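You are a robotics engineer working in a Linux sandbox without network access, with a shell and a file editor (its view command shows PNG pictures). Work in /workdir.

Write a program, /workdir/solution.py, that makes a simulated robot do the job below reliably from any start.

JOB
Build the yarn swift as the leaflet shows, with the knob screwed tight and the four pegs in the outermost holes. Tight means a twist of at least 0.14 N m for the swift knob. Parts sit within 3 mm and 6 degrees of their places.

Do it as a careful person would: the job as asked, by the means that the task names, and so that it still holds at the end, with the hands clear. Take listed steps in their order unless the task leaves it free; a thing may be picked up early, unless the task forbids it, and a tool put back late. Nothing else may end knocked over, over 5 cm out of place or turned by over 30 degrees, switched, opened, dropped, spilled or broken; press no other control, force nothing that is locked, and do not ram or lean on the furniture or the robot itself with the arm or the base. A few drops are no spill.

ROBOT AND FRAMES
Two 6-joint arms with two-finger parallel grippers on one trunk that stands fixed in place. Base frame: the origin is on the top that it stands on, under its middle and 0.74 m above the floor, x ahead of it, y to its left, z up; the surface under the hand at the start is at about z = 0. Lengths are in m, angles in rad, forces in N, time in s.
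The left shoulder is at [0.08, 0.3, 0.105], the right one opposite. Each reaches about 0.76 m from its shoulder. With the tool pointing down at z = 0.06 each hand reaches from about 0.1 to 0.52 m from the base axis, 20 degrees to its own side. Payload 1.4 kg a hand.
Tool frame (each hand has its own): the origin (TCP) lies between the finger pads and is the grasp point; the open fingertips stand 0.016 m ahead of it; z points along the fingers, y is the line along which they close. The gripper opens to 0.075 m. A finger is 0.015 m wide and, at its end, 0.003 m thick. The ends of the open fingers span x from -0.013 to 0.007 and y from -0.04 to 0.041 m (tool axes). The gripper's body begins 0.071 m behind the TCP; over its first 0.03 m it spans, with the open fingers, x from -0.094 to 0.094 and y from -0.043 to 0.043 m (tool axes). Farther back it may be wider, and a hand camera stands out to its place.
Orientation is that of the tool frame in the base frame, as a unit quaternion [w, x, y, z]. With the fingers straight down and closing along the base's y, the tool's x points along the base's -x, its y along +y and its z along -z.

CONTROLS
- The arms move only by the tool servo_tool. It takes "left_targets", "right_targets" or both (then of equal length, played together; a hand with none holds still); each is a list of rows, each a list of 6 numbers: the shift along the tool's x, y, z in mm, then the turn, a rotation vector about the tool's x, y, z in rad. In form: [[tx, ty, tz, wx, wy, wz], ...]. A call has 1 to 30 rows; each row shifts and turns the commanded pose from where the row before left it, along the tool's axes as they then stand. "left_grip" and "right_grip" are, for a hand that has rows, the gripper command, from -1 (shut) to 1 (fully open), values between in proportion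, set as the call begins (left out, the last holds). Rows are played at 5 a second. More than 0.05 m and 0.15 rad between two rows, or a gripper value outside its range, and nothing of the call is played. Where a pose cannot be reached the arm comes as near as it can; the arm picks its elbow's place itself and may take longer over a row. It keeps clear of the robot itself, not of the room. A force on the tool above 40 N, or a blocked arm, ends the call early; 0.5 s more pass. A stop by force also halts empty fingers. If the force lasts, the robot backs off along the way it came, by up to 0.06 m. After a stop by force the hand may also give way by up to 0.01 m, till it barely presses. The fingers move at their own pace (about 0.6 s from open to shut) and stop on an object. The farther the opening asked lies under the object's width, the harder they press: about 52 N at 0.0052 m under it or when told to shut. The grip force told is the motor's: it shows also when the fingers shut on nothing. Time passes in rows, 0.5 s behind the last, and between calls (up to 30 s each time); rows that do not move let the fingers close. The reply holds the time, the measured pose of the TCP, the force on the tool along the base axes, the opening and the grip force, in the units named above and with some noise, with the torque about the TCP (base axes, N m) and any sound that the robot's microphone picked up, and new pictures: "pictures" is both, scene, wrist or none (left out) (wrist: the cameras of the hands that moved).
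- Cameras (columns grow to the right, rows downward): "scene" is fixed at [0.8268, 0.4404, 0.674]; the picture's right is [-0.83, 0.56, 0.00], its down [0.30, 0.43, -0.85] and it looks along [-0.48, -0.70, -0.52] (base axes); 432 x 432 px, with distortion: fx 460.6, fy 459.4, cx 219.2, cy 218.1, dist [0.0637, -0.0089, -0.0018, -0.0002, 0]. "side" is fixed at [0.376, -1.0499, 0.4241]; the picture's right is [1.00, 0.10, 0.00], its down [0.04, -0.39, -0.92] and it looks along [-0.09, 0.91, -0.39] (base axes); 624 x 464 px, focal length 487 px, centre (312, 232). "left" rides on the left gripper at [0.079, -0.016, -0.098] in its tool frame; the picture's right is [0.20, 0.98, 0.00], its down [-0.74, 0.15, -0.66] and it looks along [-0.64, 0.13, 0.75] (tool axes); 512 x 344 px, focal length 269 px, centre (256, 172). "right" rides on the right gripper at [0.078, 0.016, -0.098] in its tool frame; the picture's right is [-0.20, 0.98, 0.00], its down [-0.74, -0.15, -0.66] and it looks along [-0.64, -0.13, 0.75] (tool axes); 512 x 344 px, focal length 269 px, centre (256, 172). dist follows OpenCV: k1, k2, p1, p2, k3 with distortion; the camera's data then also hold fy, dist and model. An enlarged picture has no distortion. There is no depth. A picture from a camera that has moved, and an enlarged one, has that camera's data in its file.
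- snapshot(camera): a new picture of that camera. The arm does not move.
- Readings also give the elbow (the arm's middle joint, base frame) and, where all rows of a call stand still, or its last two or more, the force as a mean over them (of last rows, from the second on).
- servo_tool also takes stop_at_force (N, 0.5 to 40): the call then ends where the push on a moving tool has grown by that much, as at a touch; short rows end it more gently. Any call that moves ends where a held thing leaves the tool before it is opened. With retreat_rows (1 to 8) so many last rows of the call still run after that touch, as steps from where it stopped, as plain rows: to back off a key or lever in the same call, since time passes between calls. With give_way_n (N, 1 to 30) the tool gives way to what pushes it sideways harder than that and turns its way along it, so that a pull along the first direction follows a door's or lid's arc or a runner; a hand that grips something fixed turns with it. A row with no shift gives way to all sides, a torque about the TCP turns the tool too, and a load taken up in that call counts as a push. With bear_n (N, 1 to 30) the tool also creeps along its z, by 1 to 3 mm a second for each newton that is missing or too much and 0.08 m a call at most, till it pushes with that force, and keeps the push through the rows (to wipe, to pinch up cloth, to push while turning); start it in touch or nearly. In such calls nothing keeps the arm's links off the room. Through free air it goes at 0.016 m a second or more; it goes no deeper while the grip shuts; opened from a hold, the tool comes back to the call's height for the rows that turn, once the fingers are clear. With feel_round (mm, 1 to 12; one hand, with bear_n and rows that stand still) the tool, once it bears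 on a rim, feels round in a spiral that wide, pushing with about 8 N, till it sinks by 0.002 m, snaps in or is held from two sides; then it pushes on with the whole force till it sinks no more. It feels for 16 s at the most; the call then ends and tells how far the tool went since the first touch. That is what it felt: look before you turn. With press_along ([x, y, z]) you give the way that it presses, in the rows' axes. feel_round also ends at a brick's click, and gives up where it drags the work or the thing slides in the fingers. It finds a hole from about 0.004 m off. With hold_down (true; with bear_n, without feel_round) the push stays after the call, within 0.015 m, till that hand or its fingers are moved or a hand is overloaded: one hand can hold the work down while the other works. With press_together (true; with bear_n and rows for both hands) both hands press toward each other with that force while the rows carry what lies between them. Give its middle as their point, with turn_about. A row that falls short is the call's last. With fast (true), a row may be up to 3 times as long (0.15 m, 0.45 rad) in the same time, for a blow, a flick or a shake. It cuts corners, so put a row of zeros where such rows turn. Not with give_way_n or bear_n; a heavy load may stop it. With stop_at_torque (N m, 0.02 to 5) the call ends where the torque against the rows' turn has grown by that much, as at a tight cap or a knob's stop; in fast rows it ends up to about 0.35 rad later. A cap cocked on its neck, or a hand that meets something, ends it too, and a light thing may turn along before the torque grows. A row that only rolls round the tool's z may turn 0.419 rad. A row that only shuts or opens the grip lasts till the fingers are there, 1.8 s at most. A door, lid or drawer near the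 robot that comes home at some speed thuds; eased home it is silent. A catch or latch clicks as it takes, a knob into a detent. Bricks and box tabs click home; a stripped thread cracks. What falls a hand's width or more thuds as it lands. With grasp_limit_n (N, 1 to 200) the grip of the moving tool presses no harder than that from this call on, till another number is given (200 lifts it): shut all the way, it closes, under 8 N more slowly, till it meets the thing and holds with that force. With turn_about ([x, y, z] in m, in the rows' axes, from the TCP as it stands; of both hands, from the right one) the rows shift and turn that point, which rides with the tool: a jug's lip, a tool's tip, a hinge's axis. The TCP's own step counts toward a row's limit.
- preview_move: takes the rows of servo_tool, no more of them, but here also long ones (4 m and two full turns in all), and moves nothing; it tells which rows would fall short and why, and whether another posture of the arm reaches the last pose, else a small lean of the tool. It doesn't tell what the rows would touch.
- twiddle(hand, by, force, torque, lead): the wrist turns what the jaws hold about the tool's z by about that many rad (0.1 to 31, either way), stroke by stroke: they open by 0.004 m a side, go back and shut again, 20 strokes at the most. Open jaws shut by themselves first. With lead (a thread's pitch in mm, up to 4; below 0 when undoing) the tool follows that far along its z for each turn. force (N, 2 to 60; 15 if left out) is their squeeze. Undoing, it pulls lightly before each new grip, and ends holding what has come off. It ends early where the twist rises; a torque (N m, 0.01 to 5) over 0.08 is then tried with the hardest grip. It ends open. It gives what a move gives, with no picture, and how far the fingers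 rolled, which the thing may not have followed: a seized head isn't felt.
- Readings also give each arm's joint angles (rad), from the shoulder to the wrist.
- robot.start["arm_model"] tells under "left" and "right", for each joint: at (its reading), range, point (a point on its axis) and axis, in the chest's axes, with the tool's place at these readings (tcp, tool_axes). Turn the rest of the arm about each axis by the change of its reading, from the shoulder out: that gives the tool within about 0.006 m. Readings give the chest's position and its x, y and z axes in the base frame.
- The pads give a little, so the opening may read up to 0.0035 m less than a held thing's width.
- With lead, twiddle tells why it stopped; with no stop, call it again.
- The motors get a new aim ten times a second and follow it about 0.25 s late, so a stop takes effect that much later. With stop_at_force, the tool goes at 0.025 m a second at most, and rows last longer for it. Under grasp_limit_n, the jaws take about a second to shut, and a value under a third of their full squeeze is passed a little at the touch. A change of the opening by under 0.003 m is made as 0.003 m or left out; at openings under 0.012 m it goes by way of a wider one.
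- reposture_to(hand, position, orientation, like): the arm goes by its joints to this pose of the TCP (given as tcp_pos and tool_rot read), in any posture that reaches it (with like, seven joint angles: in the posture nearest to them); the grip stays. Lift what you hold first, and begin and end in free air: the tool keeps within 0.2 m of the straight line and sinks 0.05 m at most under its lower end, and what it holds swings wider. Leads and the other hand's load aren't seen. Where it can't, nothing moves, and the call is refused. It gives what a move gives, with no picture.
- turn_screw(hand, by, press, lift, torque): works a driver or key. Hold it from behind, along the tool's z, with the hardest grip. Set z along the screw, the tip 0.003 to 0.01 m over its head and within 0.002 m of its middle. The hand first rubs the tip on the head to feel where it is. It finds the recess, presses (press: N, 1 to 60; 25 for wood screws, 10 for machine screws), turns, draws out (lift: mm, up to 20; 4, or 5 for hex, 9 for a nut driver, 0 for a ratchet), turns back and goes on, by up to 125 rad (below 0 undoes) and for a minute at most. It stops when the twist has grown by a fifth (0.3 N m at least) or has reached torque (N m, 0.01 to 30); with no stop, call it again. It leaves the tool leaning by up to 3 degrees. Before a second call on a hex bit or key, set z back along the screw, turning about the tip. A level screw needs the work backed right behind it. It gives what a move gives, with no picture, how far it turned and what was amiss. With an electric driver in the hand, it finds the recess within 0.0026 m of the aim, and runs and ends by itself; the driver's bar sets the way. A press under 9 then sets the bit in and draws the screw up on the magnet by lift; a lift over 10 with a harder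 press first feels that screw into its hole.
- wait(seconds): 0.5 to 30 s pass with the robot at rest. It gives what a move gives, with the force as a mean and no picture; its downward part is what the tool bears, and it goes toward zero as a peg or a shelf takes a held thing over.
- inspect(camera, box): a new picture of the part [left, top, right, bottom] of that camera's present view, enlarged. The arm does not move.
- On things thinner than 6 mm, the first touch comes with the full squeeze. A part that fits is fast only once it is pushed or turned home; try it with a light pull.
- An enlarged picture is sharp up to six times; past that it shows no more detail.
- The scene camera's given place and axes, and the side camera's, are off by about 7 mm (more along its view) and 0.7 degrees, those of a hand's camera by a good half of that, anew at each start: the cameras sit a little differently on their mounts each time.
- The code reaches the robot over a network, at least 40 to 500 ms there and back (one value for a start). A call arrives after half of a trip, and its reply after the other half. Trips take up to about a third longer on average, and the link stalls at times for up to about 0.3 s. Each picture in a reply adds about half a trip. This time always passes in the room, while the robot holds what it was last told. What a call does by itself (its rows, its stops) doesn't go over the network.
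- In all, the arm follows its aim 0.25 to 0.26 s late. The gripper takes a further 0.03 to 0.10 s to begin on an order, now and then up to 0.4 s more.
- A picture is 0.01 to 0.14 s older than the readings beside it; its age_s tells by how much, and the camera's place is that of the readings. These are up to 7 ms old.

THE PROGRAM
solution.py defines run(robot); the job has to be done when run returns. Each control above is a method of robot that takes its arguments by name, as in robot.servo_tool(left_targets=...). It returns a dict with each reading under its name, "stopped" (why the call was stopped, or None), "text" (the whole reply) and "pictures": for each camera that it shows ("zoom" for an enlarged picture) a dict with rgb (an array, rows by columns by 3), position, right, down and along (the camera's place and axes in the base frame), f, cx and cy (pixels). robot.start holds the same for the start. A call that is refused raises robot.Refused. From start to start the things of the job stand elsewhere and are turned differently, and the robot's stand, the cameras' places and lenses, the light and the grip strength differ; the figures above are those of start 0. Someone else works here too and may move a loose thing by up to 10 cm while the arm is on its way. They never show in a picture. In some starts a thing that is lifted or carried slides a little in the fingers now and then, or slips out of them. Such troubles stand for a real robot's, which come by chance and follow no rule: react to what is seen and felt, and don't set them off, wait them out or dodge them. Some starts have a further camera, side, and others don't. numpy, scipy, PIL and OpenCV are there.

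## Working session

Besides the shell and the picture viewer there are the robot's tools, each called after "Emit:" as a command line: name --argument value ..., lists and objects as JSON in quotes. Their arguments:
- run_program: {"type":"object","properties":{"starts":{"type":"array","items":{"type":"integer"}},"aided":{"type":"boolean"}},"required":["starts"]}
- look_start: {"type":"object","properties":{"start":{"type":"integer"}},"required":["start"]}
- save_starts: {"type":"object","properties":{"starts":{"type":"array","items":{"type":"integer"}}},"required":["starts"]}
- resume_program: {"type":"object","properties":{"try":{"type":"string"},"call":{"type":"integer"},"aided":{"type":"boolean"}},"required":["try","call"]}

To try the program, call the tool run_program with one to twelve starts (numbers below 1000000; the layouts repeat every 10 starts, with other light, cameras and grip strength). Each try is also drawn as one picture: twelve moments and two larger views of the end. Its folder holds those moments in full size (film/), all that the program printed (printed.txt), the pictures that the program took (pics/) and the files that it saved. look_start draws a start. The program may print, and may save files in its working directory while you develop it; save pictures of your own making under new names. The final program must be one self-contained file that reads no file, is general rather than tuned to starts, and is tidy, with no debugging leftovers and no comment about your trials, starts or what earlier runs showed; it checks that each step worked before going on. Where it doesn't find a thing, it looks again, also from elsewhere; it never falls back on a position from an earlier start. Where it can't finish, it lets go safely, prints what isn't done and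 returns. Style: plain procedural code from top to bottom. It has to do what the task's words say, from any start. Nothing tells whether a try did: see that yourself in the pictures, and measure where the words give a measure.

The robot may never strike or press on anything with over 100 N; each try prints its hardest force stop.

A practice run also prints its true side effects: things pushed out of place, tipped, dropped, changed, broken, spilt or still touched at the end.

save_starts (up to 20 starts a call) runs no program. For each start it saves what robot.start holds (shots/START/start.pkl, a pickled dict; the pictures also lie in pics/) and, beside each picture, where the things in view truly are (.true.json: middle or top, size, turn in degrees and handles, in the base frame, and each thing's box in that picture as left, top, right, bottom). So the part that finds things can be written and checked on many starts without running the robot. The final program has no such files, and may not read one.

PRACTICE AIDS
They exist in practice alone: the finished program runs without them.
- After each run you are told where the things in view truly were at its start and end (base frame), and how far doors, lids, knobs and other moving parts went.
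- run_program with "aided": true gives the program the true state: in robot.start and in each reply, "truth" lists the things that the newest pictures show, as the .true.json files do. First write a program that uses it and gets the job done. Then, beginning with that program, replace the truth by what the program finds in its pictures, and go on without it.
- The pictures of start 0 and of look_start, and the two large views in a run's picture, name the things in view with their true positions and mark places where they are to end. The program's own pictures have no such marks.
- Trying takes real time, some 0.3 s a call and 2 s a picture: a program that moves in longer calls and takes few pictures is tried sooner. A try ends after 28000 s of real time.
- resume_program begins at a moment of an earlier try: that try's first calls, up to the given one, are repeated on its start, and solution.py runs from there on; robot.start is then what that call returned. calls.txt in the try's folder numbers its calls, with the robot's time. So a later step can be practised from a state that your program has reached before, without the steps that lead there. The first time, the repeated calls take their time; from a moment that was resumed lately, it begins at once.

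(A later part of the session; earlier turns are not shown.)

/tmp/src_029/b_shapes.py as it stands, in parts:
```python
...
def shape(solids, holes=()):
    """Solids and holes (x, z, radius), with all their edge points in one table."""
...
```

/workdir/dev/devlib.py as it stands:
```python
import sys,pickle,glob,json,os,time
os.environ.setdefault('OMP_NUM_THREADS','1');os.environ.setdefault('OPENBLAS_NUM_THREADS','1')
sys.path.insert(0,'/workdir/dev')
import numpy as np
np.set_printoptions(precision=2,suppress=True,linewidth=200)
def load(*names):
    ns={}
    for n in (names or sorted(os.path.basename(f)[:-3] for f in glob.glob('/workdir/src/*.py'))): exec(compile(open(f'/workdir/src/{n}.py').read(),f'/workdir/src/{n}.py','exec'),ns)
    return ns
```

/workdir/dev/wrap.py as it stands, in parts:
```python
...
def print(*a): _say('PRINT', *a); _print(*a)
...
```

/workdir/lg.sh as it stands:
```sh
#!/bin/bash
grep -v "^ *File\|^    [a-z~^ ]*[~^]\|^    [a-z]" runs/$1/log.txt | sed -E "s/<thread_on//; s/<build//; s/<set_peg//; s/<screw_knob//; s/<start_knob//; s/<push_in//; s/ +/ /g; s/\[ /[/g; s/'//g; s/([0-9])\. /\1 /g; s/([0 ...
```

Emit:
run_program --starts '[1,3,5,6,8,9,10,11,12,13,14,15]' --aided true

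```text
start 1: the program ran to its end; ended at 988 s after 389 calls; force stops 0; side effects: none; picture: runs/030_start1/film.png
truly, at the start (base frame, m): swift foot middle [0.233, -0.35, 0.038], turned 90.0 degrees; cross foot middle [0.258, -0.59, 0.018], turned -180.0 degrees; nylon spacer middle [0.178, -0.515, 0.014], turned -90.0 degrees; swift arm middle [0.363, -0.335, 0.017], turned 90.0 degrees; swift arm middle [0.426, -0.335, 0.017], turned 90.0 degrees; yarn peg middle [0.388, -0.075, 0.056], turned -90.0 degrees; yarn peg middle [0.333, -0.075, 0.056], turned -90.0 degrees; yarn peg middle [0.278, -0.075, 0.056], turned -90.0 degrees; yarn peg middle [0.223, -0.075, 0.056], turned -90.0 degrees; swift knob middle [0.208, -0.175, 0.02], turned -90.0 degrees; swift parts board middle [0.288, -0.35, 0.013], turned 90.0 degrees
truly, at the end (base frame, m): swift foot middle [0.249, -0.304, 0.038], turned -135.0 degrees; cross foot middle [0.272, -0.59, 0.018], turned -1.0 degrees; nylon spacer middle [0.178, -0.515, 0.014], turned -90.0 degrees; swift arm middle [0.363, -0.335, 0.017], turned 90.0 degrees; swift arm middle [0.426, -0.335, 0.017], turned 90.0 degrees; yarn peg middle [0.388, -0.075, 0.056], turned -90.0 degrees; yarn peg middle [0.333, -0.075, 0.056], turned -90.0 degrees; yarn peg middle [0.278, -0.075, 0.056], turned -90.0 degrees; yarn peg middle [0.223, -0.075, 0.056], turned -90.0 degrees; swift knob middle [0.208, -0.175, 0.02], turned -90.0 degrees; red napkin middle [0.155, -0.774, 0.022], its own corners [[0.244, -0.859, 0.019], [0.245, -0.694, 0.004], [0.076, -0.693, 0.031], [0.08, -0.859, 0.039]], 42% lying open; swift parts board middle [0.288, -0.35, 0.013], turned 90.0 degrees; napkin tray middle [0.073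, -0.775, 0.02], turned 90.0 degrees; blue napkin middle [-0.01, -0.777, 0.021], its own corners [[0.064, -0.859, 0.004], [0.067, -0.695, 0.042], [-0.095, -0.691, 0.029], [-0.075, -0.859, 0.004]], 40% lying open
the foot is not where it was
the move was stopped: stopped in row 7 (right hand): the held thing left the tool; the commanded pose is now the measured one
the move was stopped: stopped in row 7 (right hand): the held thing left the tool; the commanded pose is now the measured one
the foot is not where it was
the foot is not where it was
the foot is not where it was
the move was stopped: stopped in row 6 (right hand): the held thing left the tool; the commanded pose is now the measured one
the foot is not where it was
the foot is not where it was
the foot is not where it was
not done: the cross foot is not on the swift; the spacer is not on the swift; the lower arm is not on the swift; the upper arm is not on the swift; the knob is not on the swift; the peg 1 is not on the swift; the peg 2 is not on the swift; the peg 3 is not on the swift; the peg 4 is not on the swift; the knob is not tight

start 3: the program ran to its end; ended at 1011 s after 466 calls; force stops 0; side effects: none; picture: runs/030_start3/film.png
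truly, at the start (base frame, m): swift foot middle [0.233, -0.35, 0.038], turned 90.0 degrees; cross foot middle [0.258, -0.59, 0.018], turned 180.0 degrees; nylon spacer middle [0.178, -0.515, 0.014], turned -90.0 degrees; swift arm middle [0.363, -0.335, 0.017], turned 90.0 degrees; swift arm middle [0.426, -0.335, 0.017], turned 90.0 degrees; yarn peg middle [0.388, -0.075, 0.056], turned -90.0 degrees; yarn peg middle [0.333, -0.075, 0.056], turned -90.0 degrees; yarn peg middle [0.278, -0.075, 0.056], turned -90.0 degrees; yarn peg middle [0.223, -0.075, 0.056], turned -90.0 degrees; swift knob middle [0.208, -0.175, 0.02], turned -90.0 degrees; swift parts board middle [0.288, -0.35, 0.013], turned 90.0 degrees
truly, at the end (base frame, m): swift foot middle [0.231, -0.323, 0.038], turned 127.0 degrees; cross foot middle [0.231, -0.323, 0.018], turned -141.0 degrees; nylon spacer middle [0.23, -0.323, 0.034], turned -36.0 degrees; swift arm middle [0.23, -0.323, 0.049], turned 128.0 degrees; swift arm middle [0.23, -0.323, 0.049], turned 38.0 degrees; yarn peg middle [0.372, -0.211, 0.088], turned -112.0 degrees; yarn peg middle [0.12, -0.18, 0.088], turned -66.0 degrees; yarn peg middle [0.34, -0.465, 0.088], turned -171.0 degrees; yarn peg middle [0.089, -0.434, 0.088], turned 158.0 degrees; swift knob middle [0.231, -0.323, 0.071], turned -38.0 degrees; swift parts board middle [0.288, -0.35, 0.013], turned 90.0 degrees; yarn swift leaflet middle [-0.143, -0.297, 0.133], turned 96.0 degrees; red napkin middle [0.155, -0.774, 0.022], its own corners [[0.244, -0.859, 0.019], [0.245, -0.694, 0.004], [0.076, -0.693, 0.031], [0.08, -0.859, 0.039]], 42% lying open; napkin tray middle [0.073, -0.775, 0.02], turned 90.0 degrees; blue napkin middle [-0.01, -0.777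, 0.021], its own corners [[0.064, -0.859, 0.004], [0.067, -0.695, 0.042], [-0.095, -0.691, 0.029], [-0.075, -0.859, 0.004]], 40% lying open
the swift is built

start 5: the program ran to its end; ended at 1231 s after 515 calls; force stops 0; side effects: none; picture: runs/030_start5/film.png
truly, at the start (base frame, m): swift foot middle [0.233, -0.3, 0.038], turned 90.0 degrees; cross foot middle [0.258, -0.54, 0.018], turned 180.0 degrees; nylon spacer middle [0.178, -0.465, 0.014], turned -90.0 degrees; swift arm middle [0.363, -0.285, 0.017], turned 90.0 degrees; swift arm middle [0.426, -0.285, 0.017], turned 90.0 degrees; yarn peg middle [0.388, -0.025, 0.056], turned -90.0 degrees; yarn peg middle [0.333, -0.025, 0.056], turned -90.0 degrees; yarn peg middle [0.278, -0.025, 0.056], turned -90.0 degrees; yarn peg middle [0.223, -0.025, 0.056], turned -90.0 degrees; swift knob middle [0.208, -0.125, 0.02], turned -90.0 degrees; swift parts board middle [0.288, -0.3, 0.013], turned 90.0 degrees
truly, at the end (base frame, m): swift foot middle [0.23, -0.301, 0.038], turned 41.0 degrees; cross foot middle [0.23, -0.301, 0.018], turned 132.0 degrees; nylon spacer middle [0.23, -0.301, 0.034], turned -34.0 degrees; swift arm middle [0.23, -0.301, 0.049], turned 42.0 degrees; swift arm middle [0.231, -0.301, 0.049], turned 130.0 degrees; yarn peg middle [0.364, -0.18, 0.088], turned -109.0 degrees; yarn peg middle [0.114, -0.164, 0.088], turned -64.0 degrees; yarn peg middle [0.348, -0.438, 0.088], turned -171.0 degrees; yarn peg middle [0.097, -0.421, 0.088], turned 147.0 degrees; swift knob middle [0.23, -0.301, 0.071], turned -35.0 degrees; swift parts board middle [0.288, -0.3, 0.013], turned 90.0 degrees; yarn swift leaflet middle [-0.142, -0.312,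 0.133], turned 91.0 degrees; red napkin middle [0.155, -0.724, 0.022], its own corners [[0.244, -0.809, 0.019], [0.245, -0.644, 0.004], [0.076, -0.643, 0.031], [0.08, -0.809, 0.039]], 42% lying open; napkin tray middle [0.073, -0.725, 0.02], turned 90.0 degrees; blue napkin middle [-0.01, -0.727, 0.021], its own corners [[0.064, -0.809, 0.004], [0.067, -0.645, 0.042], [-0.095, -0.641, 0.029], [-0.075, -0.809, 0.004]], 40% lying open
the swift is built

start 6: the program ran to its end; ended at 1094 s after 548 calls; force stops 0; side effects: none; picture: runs/030_start6/film.png
truly, at the start (base frame, m): swift foot middle [0.233, -0.35, 0.038], turned 90.0 degrees; cross foot middle [0.258, -0.59, 0.018], turned -180.0 degrees; nylon spacer middle [0.178, -0.515, 0.014], turned -90.0 degrees; swift arm middle [0.363, -0.335, 0.017], turned 90.0 degrees; swift arm middle [0.426, -0.335, 0.017], turned 90.0 degrees; yarn peg middle [0.388, -0.075, 0.056], turned -90.0 degrees; yarn peg middle [0.333, -0.075, 0.056], turned -90.0 degrees; yarn peg middle [0.278, -0.075, 0.056], turned -90.0 degrees; yarn peg middle [0.223, -0.075, 0.056], turned -90.0 degrees; swift knob middle [0.208, -0.175, 0.02], turned -90.0 degrees; swift parts board middle [0.288, -0.35, 0.013], turned 90.0 degrees
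truly, at the end (base frame, m): swift foot middle [0.227, -0.329, 0.038], turned 127.0 degrees; cross foot middle [0.227, -0.329, 0.018], turned -143.0 degrees; nylon spacer middle [0.226, -0.329, 0.034], turned -37.0 degrees; swift arm middle [0.226, -0.329, 0.049], turned 128.0 degrees; swift arm middle [0.226, -0.329, 0.049], turned 38.0 degrees; yarn peg middle [0.369, -0.219, 0.088], turned -113.0 degrees; yarn peg middle [0.115, -0.187, 0.088], turned -68.0 degrees; yarn peg middle [0.337, -0.471, 0.088], turned -173.0 degrees; yarn peg middle [0.084, -0.44, 0.088], turned 158.0 degrees; swift knob middle [0.227, -0.329, 0.071], turned -48.0 degrees; swift parts board middle [0.288, -0.35, 0.013], turned 90.0 degrees; yarn swift leaflet middle [-0.141, -0.301, 0.133], turned 92.0 degrees; red napkin middle [0.155, -0.774, 0.022], its own corners [[0.244, -0.859, 0.019], [0.245, -0.694, 0.004], [0.076, -0.693, 0.031], [0.08, -0.859, 0.039]], 42% lying open; napkin tray middle [0.073, -0.775, 0.02], turned 90.0 degrees; blue napkin middle [-0.01, -0.777, 0.021], its own corners [[0.064, -0.859, 0.004], [0.067, -0.695, 0.042], [-0.095, -0.691, 0.029], [-0.075, -0.859, 0.004]], 40% lying open
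the swift is built

start 8: the program ran to its end; ended at 1104 s after 458 calls; force stops 0; side effects: none; picture: runs/030_start8/film.png
truly, at the start (base frame, m): swift foot middle [0.233, -0.3, 0.038], turned 90.0 degrees; cross foot middle [0.258, -0.54, 0.018], turned -180.0 degrees; nylon spacer middle [0.178, -0.465, 0.014], turned -90.0 degrees; swift arm middle [0.363, -0.285, 0.017], turned 90.0 degrees; swift arm middle [0.426, -0.285, 0.017], turned 90.0 degrees; yarn peg middle [0.388, -0.025, 0.056], turned -90.0 degrees; yarn peg middle [0.333, -0.025, 0.056], turned -90.0 degrees; yarn peg middle [0.278, -0.025, 0.056], turned -90.0 degrees; yarn peg middle [0.223, -0.025, 0.056], turned -90.0 degrees; swift knob middle [0.208, -0.125, 0.02], turned -90.0 degrees; swift parts board middle [0.288, -0.3, 0.013], turned 90.0 degrees
truly, at the end (base frame, m): swift foot middle [0.233, -0.305, 0.038], turned 131.0 degrees; cross foot middle [0.233, -0.305, 0.018], turned -137.0 degrees; nylon spacer middle [0.233, -0.305, 0.034], turned -33.0 degrees; swift arm middle [0.233, -0.305, 0.049], turned 132.0 degrees; swift arm middle [0.233, -0.305, 0.049], turned 41.0 degrees; yarn peg middle [0.368, -0.186, 0.088], turned -107.0 degrees; yarn peg middle [0.112, -0.171, 0.088], turned -48.0 degrees; yarn peg middle [0.353, -0.439, 0.088], turned -168.0 degrees; yarn peg middle [0.098, -0.424, 0.088], turned 161.0 degrees; swift knob middle [0.233, -0.305, 0.071], turned -34.0 degrees; swift parts board middle [0.288, -0.3, 0.013], turned 90.0 degrees; yarn swift leaflet middle [-0.14, -0.32, 0.133], turned 96.0 degrees; red napkin middle [0.155, -0.724, 0.022], its own corners [[0.244, -0.809, 0.019], [0.245, -0.644, 0.004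], [0.076, -0.643, 0.031], [0.08, -0.809, 0.039]], 42% lying open; napkin tray middle [0.073, -0.725, 0.02], turned 90.0 degrees; blue napkin middle [-0.01, -0.727, 0.021], its own corners [[0.064, -0.809, 0.004], [0.067, -0.645, 0.042], [-0.095, -0.641, 0.029], [-0.075, -0.809, 0.004]], 40% lying open
the swift is built

start 9: the program ran to its end; ended at 1115 s after 516 calls; force stops 0; side effects: none; picture: runs/030_start9/film.png
truly, at the start (base frame, m): swift foot middle [0.233, -0.35, 0.038], turned 90.0 degrees; cross foot middle [0.258, -0.59, 0.018], turned -180.0 degrees; nylon spacer middle [0.178, -0.515, 0.014], turned -90.0 degrees; swift arm middle [0.363, -0.335, 0.017], turned 90.0 degrees; swift arm middle [0.426, -0.335, 0.017], turned 90.0 degrees; yarn peg middle [0.388, -0.075, 0.056], turned -90.0 degrees; yarn peg middle [0.333, -0.075, 0.056], turned -90.0 degrees; yarn peg middle [0.278, -0.075, 0.056], turned -90.0 degrees; yarn peg middle [0.223, -0.075, 0.056], turned -90.0 degrees; swift knob middle [0.208, -0.175, 0.02], turned -90.0 degrees; swift parts board middle [0.288, -0.35, 0.013], turned 90.0 degrees
truly, at the end (base frame, m): swift foot middle [0.232, -0.323, 0.038], turned 128.0 degrees; cross foot middle [0.232, -0.323, 0.018], turned -141.0 degrees; nylon spacer middle [0.231, -0.323, 0.034], turned -41.0 degrees; swift arm middle [0.232, -0.323, 0.049], turned 131.0 degrees; swift arm middle [0.232, -0.323, 0.049], turned 40.0 degrees; yarn peg middle [0.371, -0.208, 0.088], turned -110.0 degrees; yarn peg middle [0.115, -0.186, 0.088], turned 56.0 degrees; yarn peg middle [0.349, -0.46, 0.088], turned -170.0 degrees; yarn peg middle [0.094, -0.437, 0.088], turned 159.0 degrees; swift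 knob middle [0.232, -0.323, 0.071], turned -37.0 degrees; swift parts board middle [0.288, -0.35, 0.013], turned 90.0 degrees; yarn swift leaflet middle [-0.139, -0.279, 0.133], turned 88.0 degrees; red napkin middle [0.155, -0.774, 0.022], its own corners [[0.244, -0.859, 0.019], [0.245, -0.694, 0.004], [0.076, -0.693, 0.031], [0.08, -0.859, 0.039]], 42% lying open; napkin tray middle [0.073, -0.775, 0.02], turned 90.0 degrees; blue napkin middle [-0.01, -0.777, 0.021], its own corners [[0.064, -0.859, 0.004], [0.067, -0.695, 0.042], [-0.095, -0.691, 0.029], [-0.075, -0.859, 0.004]], 40% lying open
the spacer is not where it was
the swift is built

start 10: the program ran to its end; ended at 998 s after 507 calls; force stops 0; side effects: none; picture: runs/030_start10/film.png
truly, at the start (base frame, m): swift foot middle [0.233, -0.35, 0.038], turned 90.0 degrees; cross foot middle [0.258, -0.59, 0.018], turned -180.0 degrees; nylon spacer middle [0.178, -0.515, 0.014], turned -90.0 degrees; swift arm middle [0.363, -0.335, 0.017], turned 90.0 degrees; swift arm middle [0.426, -0.335, 0.017], turned 90.0 degrees; yarn peg middle [0.388, -0.075, 0.056], turned -90.0 degrees; yarn peg middle [0.333, -0.075, 0.056], turned -90.0 degrees; yarn peg middle [0.278, -0.075, 0.056], turned -90.0 degrees; yarn peg middle [0.223, -0.075, 0.056], turned -90.0 degrees; swift knob middle [0.208, -0.175, 0.02], turned -90.0 degrees; swift parts board middle [0.288, -0.35, 0.013], turned 90.0 degrees
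truly, at the end (base frame, m): swift foot middle [0.232, -0.323, 0.038], turned 128.0 degrees; cross foot middle [0.232, -0.323, 0.018], turned -141.0 degrees; nylon spacer middle [0.232, -0.323, 0.034], turned -37.0 degrees; swift arm middle [0.232, -0.323, 0.049], turned 130.0 degrees; swift arm middle [0.232, -0.323, 0.049], turned 39.0 degrees; yarn peg middle [0.371, -0.209, 0.088], turned -111.0 degrees; yarn peg middle [0.117, -0.184, 0.088], turned -66.0 degrees; yarn peg middle [0.346, -0.461, 0.088], turned -172.0 degrees; yarn peg middle [0.092, -0.437, 0.088], turned 158.0 degrees; swift knob middle [0.232, -0.323, 0.071], turned -109.0 degrees; swift parts board middle [0.288, -0.35, 0.013], turned 90.0 degrees; yarn swift leaflet middle [-0.141, -0.308, 0.133], turned 95.0 degrees; red napkin middle [0.155, -0.774, 0.022], its own corners [[0.244, -0.859, 0.019], [0.245, -0.694, 0.004], [0.076, -0.693, 0.031], [0.08, -0.859, 0.039]], 42% lying open; napkin tray middle [0.073, -0.775, 0.02], turned 90.0 degrees; blue napkin middle [-0.01, -0.777, 0.021], its own corners [[0.064, -0.859, 0.004], [0.067, -0.695, 0.042], [-0.095, -0.691, 0.029], [-0.075, -0.859, 0.004]], 40% lying open
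the swift is built

start 11: the program ran to its end; ended at 976 s after 502 calls; force stops 0; side effects: none; picture: runs/030_start11/film.png
truly, at the start (base frame, m): swift foot middle [0.233, -0.35, 0.038], turned 90.0 degrees; cross foot middle [0.258, -0.59, 0.018], turned -180.0 degrees; nylon spacer middle [0.178, -0.515, 0.014], turned -90.0 degrees; swift arm middle [0.363, -0.335, 0.017], turned 90.0 degrees; swift arm middle [0.426, -0.335, 0.017], turned 90.0 degrees; yarn peg middle [0.388, -0.075, 0.056], turned -90.0 degrees; yarn peg middle [0.333, -0.075, 0.056], turned -90.0 degrees; yarn peg middle [0.278, -0.075, 0.056], turned -90.0 degrees; yarn peg middle [0.223, -0.075, 0.056], turned -90.0 degrees; swift knob middle [0.208, -0.175, 0.02], turned -90.0 degrees; swift parts board middle [0.288, -0.35, 0.013], turned 90.0 degrees
truly, at the end (base frame, m): swift foot middle [0.245, -0.306, 0.038], turned -138.0 degrees; cross foot middle [0.245, -0.306, 0.018], turned 133.0 degrees; nylon spacer middle [0.245, -0.306, 0.034], turned -32.0 degrees; swift arm middle [0.245, -0.306, 0.049], turned 43.0 degrees; swift arm middle [0.245, -0.306, 0.049], turned 132.0 degrees; yarn peg middle [0.376, -0.184, 0.088], turned -107.0 degrees; yarn peg middle [0.124, -0.173, 0.088], turned -63.0 degrees; yarn peg middle [0.366, -0.439, 0.088], turned -167.0 degrees; yarn peg middle [0.112, -0.429, 0.088], turned 163.0 degrees; swift knob middle [0.245, -0.306, 0.071], turned -17.0 degrees; swift parts board middle [0.288, -0.35, 0.013], turned 90.0 degrees; yarn swift leaflet middle [-0.14, -0.317, 0.133], turned 96.0 degrees; red napkin middle [0.155, -0.774, 0.022], its own corners [[0.244, -0.859, 0.019], [0.245, -0.694, 0.004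], [0.076, -0.693, 0.031], [0.08, -0.859, 0.039]], 42% lying open; napkin tray middle [0.073, -0.775, 0.02], turned 90.0 degrees; blue napkin middle [-0.01, -0.777, 0.021], its own corners [[0.064, -0.859, 0.004], [0.067, -0.695, 0.042], [-0.095, -0.691, 0.029], [-0.075, -0.859, 0.004]], 40% lying open
the swift is built

start 12: the program ran to its end; ended at 1115 s after 555 calls; force stops 0; side effects: none; picture: runs/030_start12/film.png
truly, at the start (base frame, m): swift foot middle [0.233, -0.3, 0.038], turned 90.0 degrees; cross foot middle [0.258, -0.54, 0.018], turned -180.0 degrees; nylon spacer middle [0.178, -0.465, 0.014], turned -90.0 degrees; swift arm middle [0.363, -0.285, 0.017], turned 90.0 degrees; swift arm middle [0.426, -0.285, 0.017], turned 90.0 degrees; yarn peg middle [0.388, -0.025, 0.056], turned -90.0 degrees; yarn peg middle [0.333, -0.025, 0.056], turned -90.0 degrees; yarn peg middle [0.278, -0.025, 0.056], turned -90.0 degrees; yarn peg middle [0.223, -0.025, 0.056], turned -90.0 degrees; swift knob middle [0.208, -0.125, 0.02], turned -90.0 degrees; swift parts board middle [0.288, -0.3, 0.013], turned 90.0 degrees; crate sign middle [0.179, 0.09, -0.203], turned 90.0 degrees; cross wall middle [0.211, -0.07, -0.217], turned 90.0 degrees
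truly, at the end (base frame, m): swift foot middle [0.232, -0.303, 0.038], turned 42.0 degrees; cross foot middle [0.232, -0.302, 0.018], turned 133.0 degrees; nylon spacer middle [0.231, -0.303, 0.034], turned -33.0 degrees; swift arm middle [0.231, -0.303, 0.049], turned 41.0 degrees; swift arm middle [0.231, -0.303, 0.049], turned 130.0 degrees; yarn peg middle [0.367, -0.184, 0.088], turned -109.0 degrees; yarn peg middle [0.115, -0.166, 0.088], turned -64.0 degrees; yarn peg middle [0.348, -0.44, 0.088], turned 176.0 degrees; yarn peg middle [0.096, -0.422, 0.088], turned 175.0 degrees; swift knob middle [0.232, -0.303, 0.071], turned -18.0 degrees; swift parts board middle [0.288, -0.3, 0.013], turned 90.0 degrees; yarn swift leaflet middle [-0.143, -0.288, 0.133], turned 98.0 degrees; red napkin middle [0.155, -0.724, 0.022], its own corners [[0.244, -0.809, 0.019], [0.245, -0.644, 0.004], [0.076, -0.643, 0.031], [0.08, -0.809, 0.039]], 42% lying open; napkin tray middle [0.073, -0.725, 0.02], turned 90.0 degrees; blue napkin middle [-0.01, -0.727, 0.021], its own corners [[0.064, -0.809, 0.004], [0.067, -0.645, 0.042], [-0.095, -0.641, 0.029], [-0.075, -0.809, 0.004]], 40% lying open; mast knob middle [0.168, -0.43, -0.244], turned -90.0 degrees
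the peg 4 is not where it was
the swift is built

start 13: the program ran to its end; ended at 919 s after 477 calls; force stops 0; side effects: none; picture: runs/030_start13/film.png
truly, at the start (base frame, m): swift foot middle [0.233, -0.35, 0.038], turned 90.0 degrees; cross foot middle [0.258, -0.59, 0.018], turned 180.0 degrees; nylon spacer middle [0.178, -0.515, 0.014], turned -90.0 degrees; swift arm middle [0.363, -0.335, 0.017], turned 90.0 degrees; swift arm middle [0.426, -0.335, 0.017], turned 90.0 degrees; yarn peg middle [0.388, -0.075, 0.056], turned -90.0 degrees; yarn peg middle [0.333, -0.075, 0.056], turned -90.0 degrees; yarn peg middle [0.278, -0.075, 0.056], turned -90.0 degrees; yarn peg middle [0.223, -0.075, 0.056], turned -90.0 degrees; swift knob middle [0.208, -0.175, 0.02], turned -90.0 degrees; swift parts board middle [0.288, -0.35, 0.013], turned 90.0 degrees
truly, at the end (base frame, m): swift foot middle [0.232, -0.324, 0.038], turned 128.0 degrees; cross foot middle [0.232, -0.324, 0.018], turned -141.0 degrees; nylon spacer middle [0.232, -0.324, 0.034], turned -36.0 degrees; swift arm middle [0.232, -0.324, 0.049], turned 128.0 degrees; swift arm middle [0.232, -0.324, 0.049], turned 38.0 degrees; yarn peg middle [0.373, -0.212, 0.088], turned -112.0 degrees; yarn peg middle [0.121, -0.182, 0.088], turned -67.0 degrees; yarn peg middle [0.343, -0.466, 0.088], turned -172.0 degrees; yarn peg middle [0.091, -0.436, 0.088], turned 158.0 degrees; swift knob middle [0.232, -0.324, 0.071], turned -23.0 degrees; swift parts board middle [0.288, -0.35, 0.013], turned 90.0 degrees; yarn swift leaflet middle [-0.143, -0.297, 0.133], turned 96.0 degrees; red napkin middle [0.155, -0.774, 0.022], its own corners [[0.244, -0.859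, 0.019], [0.245, -0.694, 0.004], [0.076, -0.693, 0.031], [0.08, -0.859, 0.039]], 42% lying open; napkin tray middle [0.073, -0.775, 0.02], turned 90.0 degrees; blue napkin middle [-0.01, -0.777, 0.021], its own corners [[0.064, -0.859, 0.004], [0.067, -0.695, 0.042], [-0.095, -0.691, 0.029], [-0.075, -0.859, 0.004]], 40% lying open
the swift is built

start 14: the program ran to its end; ended at 897 s after 390 calls; force stops 1, the hardest at 42 N; side effects: sw arm low is still touched; picture: runs/030_start14/film.png
truly, at the start (base frame, m): swift foot middle [0.233, -0.3, 0.038], turned 90.0 degrees; cross foot middle [0.258, -0.54, 0.018], turned -180.0 degrees; nylon spacer middle [0.178, -0.465, 0.014], turned -90.0 degrees; swift arm middle [0.363, -0.285, 0.017], turned 90.0 degrees; swift arm middle [0.426, -0.285, 0.017], turned 90.0 degrees; yarn peg middle [0.388, -0.025, 0.056], turned -90.0 degrees; yarn peg middle [0.333, -0.025, 0.056], turned -90.0 degrees; yarn peg middle [0.278, -0.025, 0.056], turned -90.0 degrees; yarn peg middle [0.223, -0.025, 0.056], turned -90.0 degrees; swift knob middle [0.208, -0.125, 0.02], turned -90.0 degrees; swift parts board middle [0.288, -0.3, 0.013], turned 90.0 degrees; crate sign middle [0.179, 0.09, -0.203], turned 90.0 degrees; cross wall middle [0.211, -0.07, -0.217], turned 90.0 degrees
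truly, at the end (base frame, m): swift foot middle [0.192, -0.186, 0.038], turned 132.0 degrees; cross foot middle [0.192, -0.185, 0.018], turned -138.0 degrees; nylon spacer middle [0.192, -0.186, 0.034], turned 39.0 degrees; swift arm middle [0.192, -0.186, 0.05], turned 64.0 degrees; swift arm middle [0.193, -0.186, 0.05], turned 154.0 degrees; yarn peg middle [0.394, -0.004, 0.056], turned -91.0 degrees; yarn peg middle [0.339, -0.003, 0.056], turned -91.0 degrees; yarn peg middle [0.289, 0.002, 0.057], turned -74.0 degrees; yarn peg middle [0.229, -0.002, 0.056], turned -90.0 degrees; swift knob middle [0.192, -0.186, 0.078], turned -21.0 degrees; swift parts board middle [0.291, -0.277, 0.013], turned 89.0 degrees; yarn swift leaflet middle [-0.139, -0.277, 0.133], turned 91.0 degrees; red napkin middle [0.155, -0.724, 0.022], its own corners [[0.244, -0.809, 0.019], [0.245, -0.644, 0.004], [0.076, -0.643, 0.031], [0.08, -0.809, 0.039]], 42% lying open; napkin tray middle [0.073, -0.725, 0.02], turned 90.0 degrees; blue napkin middle [-0.01, -0.727, 0.021], its own corners [[0.064, -0.809, 0.004], [0.067, -0.645, 0.042], [-0.095, -0.641, 0.029], [-0.075, -0.809, 0.004]], 40% lying open; mast knob middle [0.168, -0.43, -0.244], turned -90.0 degrees
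the move was stopped: stopped in row 6 (right hand): the held thing left the tool; the commanded pose is now the measured one
the foot is not where it was
the move was stopped: stopped in row 13 (right hand): the force on the tool passed its limit at 42 N (the readings are from after the stop); the commanded pose is now the measured one
the swift is not to be seen
the knob is not to be seen
the knob is not to be seen
the knob is not to be seen
the knob is not to be seen
the knob is not to be seen
the knob is not to be seen
the knob is not to be seen
not done: the knob is not on the swift; the peg 1 is not on the swift; the peg 2 is not on the swift; the peg 3 is not on the swift; the peg 4 is not on the swift; the knob is not tight; the arms are not over the feet

start 15: the program ran to its end; ended at 1011 s after 505 calls; force stops 0; side effects: none; picture: runs/030_start15/film.png
truly, at the start (base frame, m): swift foot middle [0.233, -0.3, 0.038], turned 90.0 degrees; cross foot middle [0.258, -0.54, 0.018], turned 180.0 degrees; nylon spacer middle [0.178, -0.465, 0.014], turned -90.0 degrees; swift arm middle [0.363, -0.285, 0.017], turned 90.0 degrees; swift arm middle [0.426, -0.285, 0.017], turned 90.0 degrees; yarn peg middle [0.388, -0.025, 0.056], turned -90.0 degrees; yarn peg middle [0.333, -0.025, 0.056], turned -90.0 degrees; yarn peg middle [0.278, -0.025, 0.056], turned -90.0 degrees; yarn peg middle [0.223, -0.025, 0.056], turned -90.0 degrees; swift knob middle [0.208, -0.125, 0.02], turned -90.0 degrees; swift parts board middle [0.288, -0.3, 0.013], turned 90.0 degrees
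truly, at the end (base frame, m): swift foot middle [0.23, -0.302, 0.038], turned 42.0 degrees; cross foot middle [0.23, -0.302, 0.018], turned 132.0 degrees; nylon spacer middle [0.229, -0.302, 0.034], turned -33.0 degrees; swift arm middle [0.23, -0.302, 0.049], turned 41.0 degrees; swift arm middle [0.229, -0.302, 0.049], turned 132.0 degrees; yarn peg middle [0.367, -0.185, 0.088], turned -109.0 degrees; yarn peg middle [0.11, -0.167, 0.088], turned -63.0 degrees; yarn peg middle [0.349, -0.436, 0.088], turned -171.0 degrees; yarn peg middle [0.093, -0.419, 0.088], turned 161.0 degrees; swift knob middle [0.23, -0.302, 0.071], turned -33.0 degrees; swift parts board middle [0.288, -0.3, 0.013], turned 90.0 degrees; yarn swift leaflet middle [-0.142, -0.312, 0.133], turned 91.0 degrees; red napkin middle [0.155, -0.724, 0.022], its own corners [[0.244, -0.809, 0.019], [0.245, -0.644, 0.004], [0.076, -0.643, 0.031], [0.08, -0.809, 0.039]], 42% lying open; napkin tray middle [0.073, -0.725, 0.02], turned 90.0 degrees; blue napkin middle [-0.01, -0.727, 0.021], its own corners [[0.064, -0.809, 0.004], [0.067, -0.645, 0.042], [-0.095, -0.641, 0.029], [-0.075, -0.809, 0.004]], 40% lying open
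the swift is built
```

```bash
cd /workdir; python dev/sm.py 030 | cut -c1-420; ./lg.sh 030_start1 150 | grep -v "weigh\|SURVEYED" | head -32
```

```text
030_start1 S14s; foot#4; crossf#11; <<PRINT the foot is not where it was>>; crossf#12; S14s; <<STOP servo_tool stopped in row 7 (right hand): the held thing left the tool; the commanded pose is now the mea>>; <<PRINT the move was stopped: stopped in row 7 (right hand): the held thing left the tool; the commanded pose is>>; S14s; <<STOP servo_tool stopped in row 7 (right hand): the held thing left the tool; the comman
030_start10 S14s; foot#4; crossf#11 d3 l7; spacer#28 d1 l6; lowera#42 d2 l4; uppera#55 d4 l3; knob#69 d2 r26; peg4#107 d6 l3; peg3#123 d9 l2; peg2#141 d6 l3; peg1#157 d3 l3; S11s(1.7); <<PRINT the swift is built>>; Fmax 5.0 T [0.29, 0.32, 0.32, 0.37]
030_start11 S14s; foot#4; crossf#11 d4 l8; spacer#30 d2 l6; lowera#45 d4 l6; uppera#62 d4 l3; knob#76 d2 r19; peg4#107 d10 l3; peg3#127 d1 l1; peg2#136 d7 l3; peg1#153 d1 l2; S11s(-0.1); <<PRINT the swift is built>>; Fmax 10.0 T [0.18, 0.2, 0.35, 0.49]
030_start12 S14s; foot#4; crossf#11 d6 l7; spacer#31 d1 l6; lowera#45 d6 l5; uppera#63 d3 l4; knob#77 d1 r27; <<PRINT the peg 4 is not where it was>>; S13s(-0.5); peg4#117 d11 l3; peg3#138 d6 l1; peg2#152 d6 l3; peg1#168 d1 l2; S10s(-1.7); <<PRINT the swift is built>>; Fmax 9.0 T [0.26, 0.33, 0.29, 0.42]
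030_start13 S14s; foot#4; crossf#11 d1 l12; spacer#31 d1 l6; lowera#45 d5 l4; uppera#61 d2 l3; knob#73 d5 r15; peg4#103 d5 l3; peg3#118 d6 l2; peg2#133 d2 l3; peg1#145 d2 l2; S11s(0.5); <<PRINT the swift is built>>; Fmax 9.0 T [0.1, 0.17, 0.33, 0.43]
030_start14 S14s; foot#4; crossf#11 d2 l7; spacer#27 d4 l6; <<STOP servo_tool stopped in row 6 (right hand): the held thing left the tool; the commanded pose is now the mea>>; <<PRINT the move was stopped: stopped in row 6 (right hand): the held thing left the tool; the commanded pose is>>; S10s; lowera#47 d2 l6; uppera#62 d6 l4; knob#79 d1; knob#84; <<PRINT the foot is not where it was>>; knob#85; <<STOP servo_tool 
030_start15 S14s; foot#4; crossf#11 d4 l7; spacer#29 d4 l6; lowera#46 d2 l6; uppera#61 d1 l6; knob#75 d2 r21; peg4#108 d2 l3; peg3#120 d4 l2; peg2#133 d12 l3; peg1#155 d6 l3; S11s(-0.7); <<PRINT the swift is built>>; Fmax 10.0 T [0.34, 0.34, 0.31, 0.44]
030_start3 S14s; foot#4; crossf#11 d5 l7; spacer#30 d2 l6; lowera#45 d3 l4; uppera#59 d2 l10; knob#78 d1 r22; peg4#111 d1 l2; peg3#121 d1 l2; peg2#131 d1 l3; peg1#142 d1 l2; S11s(0.3); <<PRINT the swift is built>>; Fmax 9.0 T [0.3, 0.31, 0.3, 0.47]
030_start5 S14s; foot#4; crossf#11 d2 l6; spacer#26 d4 l6; lowera#43 d2 l4; uppera#56 d1 l2; knob#66 d1 r22; peg4#99 d4 l3; peg3#113 d6 l3; peg2#129 d9 l3; peg1#148 d1 l3; S10s(2.8) ALIGN1; S10s(-0.3); <<PRINT the swift is built>>; Fmax 5.0 T [0.29, 0.34, 0.29, 0.36]
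030_start6 S14s; foot#4; crossf#11 d3 l9; spacer#30 d8 l6; lowera#51 d2 l4; uppera#64 d2 l10; knob#83 d2 r27; peg4#122 d5 l3; peg3#137 d5 l2; peg2#151 d8 l3; peg1#169 d6 l2; S11s(0.5); <<PRINT the swift is built>>; Fmax 10.0 T [0.32, 0.31, 0.28, 0.35]
030_start8 S14s; foot#4; crossf#11 d2 l7; spacer#27 d3 l7; lowera#44 d1 l4; uppera#56 d3 l3; knob#69 d6 r14; peg4#99 d4 l3; peg3#113 d2 l2; peg2#124 d1 l3; peg1#135 d3 l3; S11s(0.6); <<PRINT the swift is built>>; Fmax 6.0 T [0.31, 0.31, 0.34, 0.45]
030_start9 S14s; foot#4; crossf#11 d5 l8; <<PRINT the spacer is not where it was>>; S11s; spacer#32 d3 l5; lowera#47 d3 l5; uppera#62 d4 l3; knob#76 d1 r22; peg4#109 d6 l3; peg3#125 d5 l2; peg2#139 d7 l3; peg1#156 d3 l2; S10s(1.7); <<PRINT the swift is built>>; Fmax 7.0 T [0.31, 0.3, 0.31, 0.4]
SURVEY c 17 bias [1 -11 29 69 -16 -39]
#0 c20 reach_round<pick<set_foot [None] w56.1 F[0 -1 2] g[-3.3 2.9 -35.5 -0.3 0.1 0.2 ] 
#1 c22 reach_round<pick<set_foot [None] w56.1 F[-1 -1 3] g[-0.7 1.1 -19.4 -0.4 -0.0 0.0] 
#2 c25 pick<set_foot [None] w35.7 F[-0 -0 3] g[-0.2 -0.1 -0.3 -0.0 -0.2 0.1] 
#3 c27 pick<set_foot [foot] w35.7 F[-1 -0 -3] g[-0.3 -0.1 -0.3 -0.1 -0.1 0.2] 
#4 c30 carry_to<set_down<set_foot [foot] w35.7 F[-0 -1 0] [3.1 -0.7 16.3 0.0 -0.4 -0.4] 
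#5 c33 set_down<set_foot [foot] w35.7 F[1 2 3] 
#6 c36 let_go<set_down<set_foot [None] w49.8 F[-0 0 -2] 
#7 c40 reach_round<pick [None] w55.6 F[1 1 2] g[0.9 -5.4 -38.0 0.4 -0.4 0.4] 
#8 c42 reach_round<pick [None] w55.6 F[-1 0 2] g[-0.5 -1.2 -21.0 0.2 -0.3 0.1] 
#9 c46 pick [None] w35.7 F[1 -2 6] g[-0.4 0.0 -1.2 0.2 -0.1 0.0] 
#10 c48 pick [cross foot] w35.7 F[-1 -0 -3] g[-0.8 -0.1 -0.7 0.1 -0.4 -0.0] 
#11 c50 carry_to [cross foot] w35.5 F[2 -2 1] [4.5 1.8 69.4 0.7 -4.0 -0.1] {foot: (17, 0.1)}
PRINT the foot is not where it was
#12 c53 carry_to<set_down<free_hand [cross foot] w35.5 F[0 -0 1] [5.5 2.2 10.8 -0.6 -1.8 -0.8 ] 
#13 c56 set_down<free_hand [cross foot] w35.5 F[-1 -1 4] 
#14 c59 let_go<set_down<free_hand [None] w49.6 F[-0 0 -2] 
SURVEY c 78 bias [-0 -11 28 70 -19 -40]
#15 c81 reach_round<pick [None] w55.4 F[-4 4 -1] g[-2.6 -1.1 -34.9 -0.1 -0.0 0.4 ] 
#16 c83 reach_round<pick [None] w55.4 F[1 -1 1] g[-1.2 0.0 -17.0 -0.0 -0.3 0.1] 
#17 c87 pick [None] w35.7 F[-3 1 2] g[0.5 -0.1 0.1 -0.2 -0.1 0.0] 
#18 c89 pick [cross foot] w35.7 F[-1 -0 -3] g[0.3 -0.1 0.3 -0.2 -0.2 0.0] 
 STOP servo_tool stopped in row 7 (right hand): the held thing left the tool; the commanded pose is now the measured one
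PRINT the move was stopped: stopped in row 7 (right hand): the held thing left the tool; the commanded pose is now the measured one
SURVEY c 108 bias [0 -6 20 79 -19 -38]
#19 c111 reach_round<pick [None] w55.9 F[-4 4 -1] g[0.5 0.5 -34.9 0.1 -0.3 0.2] 
#20 c113 reach_round<pick [None] w55.9 F[-1 1 1] g[-1.7 0.6 -21.3 0.3 -0.5 -0.2] 
#21 c117 pick [None] w35.7 F[2 -1 4] g[-0.1 -0.0 -0.4 0.1 0.0 -0.0] 
#22 c119 pick [cross foot] w35.7 F[0 -1 -3] g[-0.3 -0.1 -0.1 0.1 -0.2 -0.1] 
 STOP servo_tool stopped in row 7 (right hand): the held thing left the tool; the commanded pose is now the measured one
PRINT the move was stopped: stopped in row 7 (right hand): the held thing left the tool; the commanded pose is now the measured one
SURVEY c 138 bias [-0 -14 29 73 -18 -42]
```

```bash
cd /workdir; ./lg.sh 030_start14 150 | grep -v "SURVEYED" | grep -n "" | awk -F: '/STOP|PRINT/{print $1": "$2$3}' | cut -c1-100 | head
```

```text
60:  STOP servo_tool stopped in row 6 (right hand) the held thing left the tool; the commanded pose 
61: PRINT the move was stopped stopped in row 6 (right hand)
116: PRINT the foot is not where it was
118:  STOP servo_tool stopped in row 13 (right hand) the force on the tool passed its limit at 42 N 
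119: PRINT the move was stopped stopped in row 13 (right hand)
126: PRINT the swift is not to be seen
146: PRINT the knob is not to be seen
162: PRINT the knob is not to be seen
178: PRINT the knob is not to be seen
194: PRINT the knob is not to be seen
```

```bash
cd /workdir; ./lg.sh 030_start1 150 | grep -v "weigh\|SURVEY" | grep "carry_to \|STOP" | cut -c1-130; ./lg.sh 030_start14 150 | grep -v "SURVEYED" | sed -n '56,60p;104,118p'; cat > dev/tr.py <<'E'
"""python dev/tr.py run name i j ... : the truth of a thing at logged looks"""
import sys,pickle
st, LOG, calls = pickle.load(open('/workdir/runs/'+sys.argv[1]+'/log.pkl','rb'))
for a in sys.argv[3:]:
    T=calls[int(a[1:])-1][2].get('truth') if a[0]=='c' else LOG[int(a)]['truth']
    print(a,[(t['name'],t['centre'],t['yaw'],t['tilt']) for t in T or [] if any(n in t['name'] for n in sys.argv[2].split(','))])
E
python dev/tr.py 030_start1 cross 10 11 12 15 18 19 22 23;  python dev/tr.py 030_start14 "knob,swift foot" 79 80 81 82 83 84 85; python dev/ov.py runs/030_start1 /tmp/o.png 1 11 27 31
```

```text
#11 c50 carry_to [cross foot] w35.5 F[2 -2 1] [4.5 1.8 69.4 0.7 -4.0 -0.1] {foot: (17, 0.1)}
 STOP servo_tool stopped in row 7 (right hand): the held thing left the tool; the commanded pose is now the measured one
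 STOP servo_tool stopped in row 7 (right hand): the held thing left the tool; the commanded pose is now the measured one
#27 c150 carry_to [cross foot] w35.7 F[3 -2 2] [4.8 3.4 73.8 1 -0.2 0.3] {foot: (17, 0.1), cross foot: (91, 0.5)}
#35 c191 carry_to [cross foot] w35.5 F[4 -2 1] [4.6 3.7 74.1 0.7 -0.2 0.0] {foot: (17, 0.1), cross foot: (92, 0.5)}
#43 c233 carry_to [cross foot] w35.7 F[4 -3 0] [5.3 3.0 74.1 1.0 -0.8 0.0] {foot: (17, 0.1)}
 STOP servo_tool stopped in row 6 (right hand): the held thing left the tool; the commanded pose is now the measured one
#55 c302 carry_to [cross foot] w35.7 F[4 -1 1] [5.6 4.0 74.2 1.1 -0.9 -0.1 ] {foot: (17, 0.1)}
#63 c342 carry_to [cross foot] w35.7 F[3 -1 0] [4.5 5.6 75.3 1.3 -0.8 0 ] {foot: (16, 0.1)}
#71 c380 carry_to [cross foot] w35.7 F[2 -1 1] [5.4 6.4 75.4 1.0 -0.6 -0.0] {foot: (17, 0.1), cross foot: (91, 0.5)}
#39 c113 let_go [None] w55.9 F[0 -0 -3] 
#40 c117 reach_round<pick [None] w49.8 F[-5 -2 0] g[-0.5 -0.9 -34.6 0.0 -0.3 0.5] 
#41 c119 reach_round<pick [None] w49.8 F[0 -1 2] g[-0.7 0.2 -18.3 -0.1 -0.1 -0.1] 
#42 c122 pick [None] w29.5 F[-1 0 3] g[0.4 0.0 -1.1 0.2 0.1 -0.0] 
 STOP servo_tool stopped in row 6 (right hand): the held thing left the tool; the commanded pose is now the measured one
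#73 c212 lower [upper arm] w29.5 F[4 -2 0] [0.0 0.5 0.7 -0.2 0.0 -0.0] try0 
#74 c215 let_go [None] w43.5 F[0 -0 -2] 
#75 c219 reach_round<pick [None] w51.5 F[-0 -1 2] g[0.0 0.8 -33.0 -0.0 0.0 0.0] 
#76 c221 reach_round<pick [None] w51.5 F[-1 0 2] g[2.0 -0.3 -19.6 -0.0 0.4 -0 ] 
#77 c224 pick [None] w30.4 F[1 -2 3] g[0.5 -0.1 -0.6 0.0 0.2 0.0] 
#78 c226 pick [knob] w30.4 F[-0 0 -2] g[0.8 -0.0 -0.8 0.0 -0.2 0.0] 
#79 c229 carry_to [knob] w30.2 F[2 2 2] [0.6 -2.2 25.7 -0.5 -0.0 -0.2] 
#80 c231 start_knob [knob] w30.2 F[-1 2 2] try0 {cross foot: (10, 0.4)}
#81 c233 dip_into [knob] w30.2 F[-4 2 5] [-1.4 -0.6 9.4 1.3 -0.1 0 ] try0 {cross foot: (10, 0.3)}
#82 c235 start_knob [knob] w30.2 F[5 2 2] try0 {foot: (934, 0.3), cross foot: (11, 0.1), lower arm: (745, 0.3)}
#83 c237 comes_along [knob] w30.2 F[3 1 -3] {foot: (917, 0.3), cross foot: (11, 0.4), lower arm: (702, 0.3)}
#84 c241 carry_to [knob] w30.2 F[1 -1 -2] [7.6 1.7 17.1 1.3 -1.7 -0.1] {foot: (835, 0.0), cross foot: (15, 0.1), lower arm: (628, 0.0)}
PRINT the foot is not where it was
#85 c243 carry_to<set_down<free_hand [knob] w30.2 F[-4 -0 34] [-47.5 48.9 53.4 8.0 10.4 -0.9] {foot: (160, 0.0), lower arm: (70, 0.0), upper arm: (54,
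 STOP servo_tool stopped in row 13 (right hand): the force on the tool passed its limit at 42 N (the readings are from after the stop); the commanded 
10 [('cross foot', [0.256, -0.588, 0.032], -180.0, 179)]
11 [('cross foot', [0.252, -0.306, 0.087], 134.0, 176)]
12 [('cross foot', [0.252, -0.593, 0.027], -1.0, 178)]
15 [('cross foot', [0.258, -0.592, 0.018], 0.0, 180)]
18 [('cross foot', [0.257, -0.591, 0.033], 0.0, 179)]
19 [('cross foot', [0.264, -0.592, 0.018], -1.0, 180)]
22 [('cross foot', [0.263, -0.591, 0.033], -1.0, 179)]
23 [('cross foot', [0.268, -0.593, 0.018], -1.0, 180)]
79 [('swift foot', [0.234, -0.298, 0.038], 45.0, 0), ('swift knob', [0.236, -0.297, 0.095], -33.0, 1), ('mast knob', [0.168, -0.43, -0.244], -90.0, 0)]
80 [('swift foot', [0.234, -0.298, 0.038], 45.0, 0), ('swift knob', [0.234, -0.298, 0.082], -33.0, 1), ('mast knob', [0.168, -0.43, -0.244], -90.0, 0)]
81 [('swift foot', [0.234, -0.299, 0.039], 45.0, 1), ('swift knob', [0.235, -0.299, 0.079], -33.0, 2), ('mast knob', [0.168, -0.43, -0.244], -90.0, 0)]
82 [('swift foot', [0.236, -0.301, 0.038], 42.0, 1), ('swift knob', [0.236, -0.301, 0.078], 137.0, 1), ('mast knob', [0.168, -0.43, -0.244], -90.0, 0)]
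83 [('swift foot', [0.231, -0.303, 0.04], 42.0, 1), ('swift knob', [0.23, -0.302, 0.079], 137.0, 1), ('mast knob', [0.168, -0.43, -0.244], -90.0, 0)]
84 [('swift foot', [0.23, -0.293, 0.047], 132.0, 2), ('swift knob', [0.23, -0.294, 0.087], -34.0, 2), ('mast knob', [0.168, -0.43, -0.244], -90.0, 0)]
85 [('swift foot', [0.194, -0.184, 0.04], 132.0, 4), ('swift knob', [0.196, -0.181, 0.079], -21.0, 5)]
```

View /tmp/o.png

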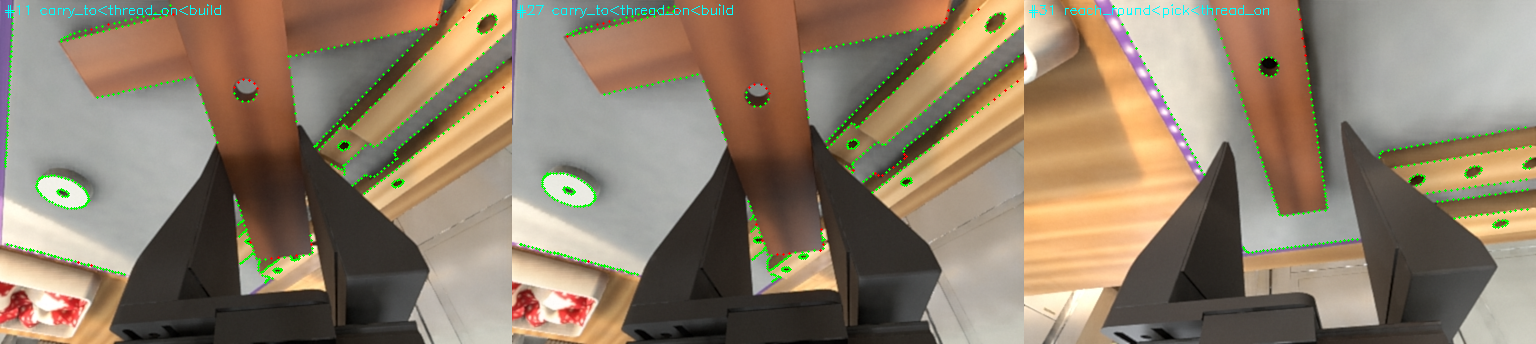

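```bash
cd /workdir; python dev/ov.py runs/030_start1 /tmp/a.png 4 40,10,140,110 11 27; python dev/ov.py runs/030_start14 /tmp/b.png 1.16 81 82 ; python -c "
import cv2,numpy as np
a=cv2.imread('/tmp/a.png');b=cv2.imread('/tmp/b.png');h=min(a.shape[0],b.shape[0]);cv2.imwrite('/tmp/o.png',np.hstack([a[:h,:400],b[:h]]))"; python dev/tr.py 030_start14 "swift arm" 80 81 82 83;  ./lg.sh 030_start12 150 | grep -v "weigh" | grep -B2 "PRINT the peg"; ./lg.sh 030_start9 150 | grep -v "weigh" | grep -B1 "PRINT the spacer"; python dev/tr.py 030_start9 spacer 26 27 28
```

```text
80 [('swift arm', [0.234, -0.298, 0.049], 44.0, 0), ('swift arm', [0.234, -0.298, 0.049], 134.0, 180)]
81 [('swift arm', [0.234, -0.299, 0.05], 44.0, 0), ('swift arm', [0.234, -0.299, 0.05], 134.0, 180)]
82 [('swift arm', [0.236, -0.302, 0.049], 42.0, 0), ('swift arm', [0.236, -0.302, 0.049], 132.0, 180)]
83 [('swift arm', [0.231, -0.303, 0.05], 41.0, 1), ('swift arm', [0.231, -0.303, 0.05], 131.0, 179)]
#111 c359 reach_round<pick [None] w36.9 F[-2 -4 -2] g[-22.4 13.6 -57.6 -0.7 0.5 -0.7] 
#112 c365 reach_round<pick [None] w36.9 F[-1 2 9] g[-23.1 4.0 -48.6 0.1 -1.9 -0.6] {peg 4: (36, 0.1)}
PRINT the peg 4 is not where it was
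#27 c83 reach_round<pick [None] w63.8 F[0 0 2] g[0.4 -1.6 -26.3 0.1 0.3 0.4] {lower arm: (21, 0.2), upper arm: (12, 0.3), spacer: (149, 0.0)}
PRINT the spacer is not where it was
26 [('nylon spacer', [0.178, -0.515, 0.014], -90.0, 0)]
27 [('nylon spacer', [0.214, -0.607, 0.014], -93.0, 0)]
28 [('nylon spacer', [0.214, -0.607, 0.014], -93.0, 0)]
```

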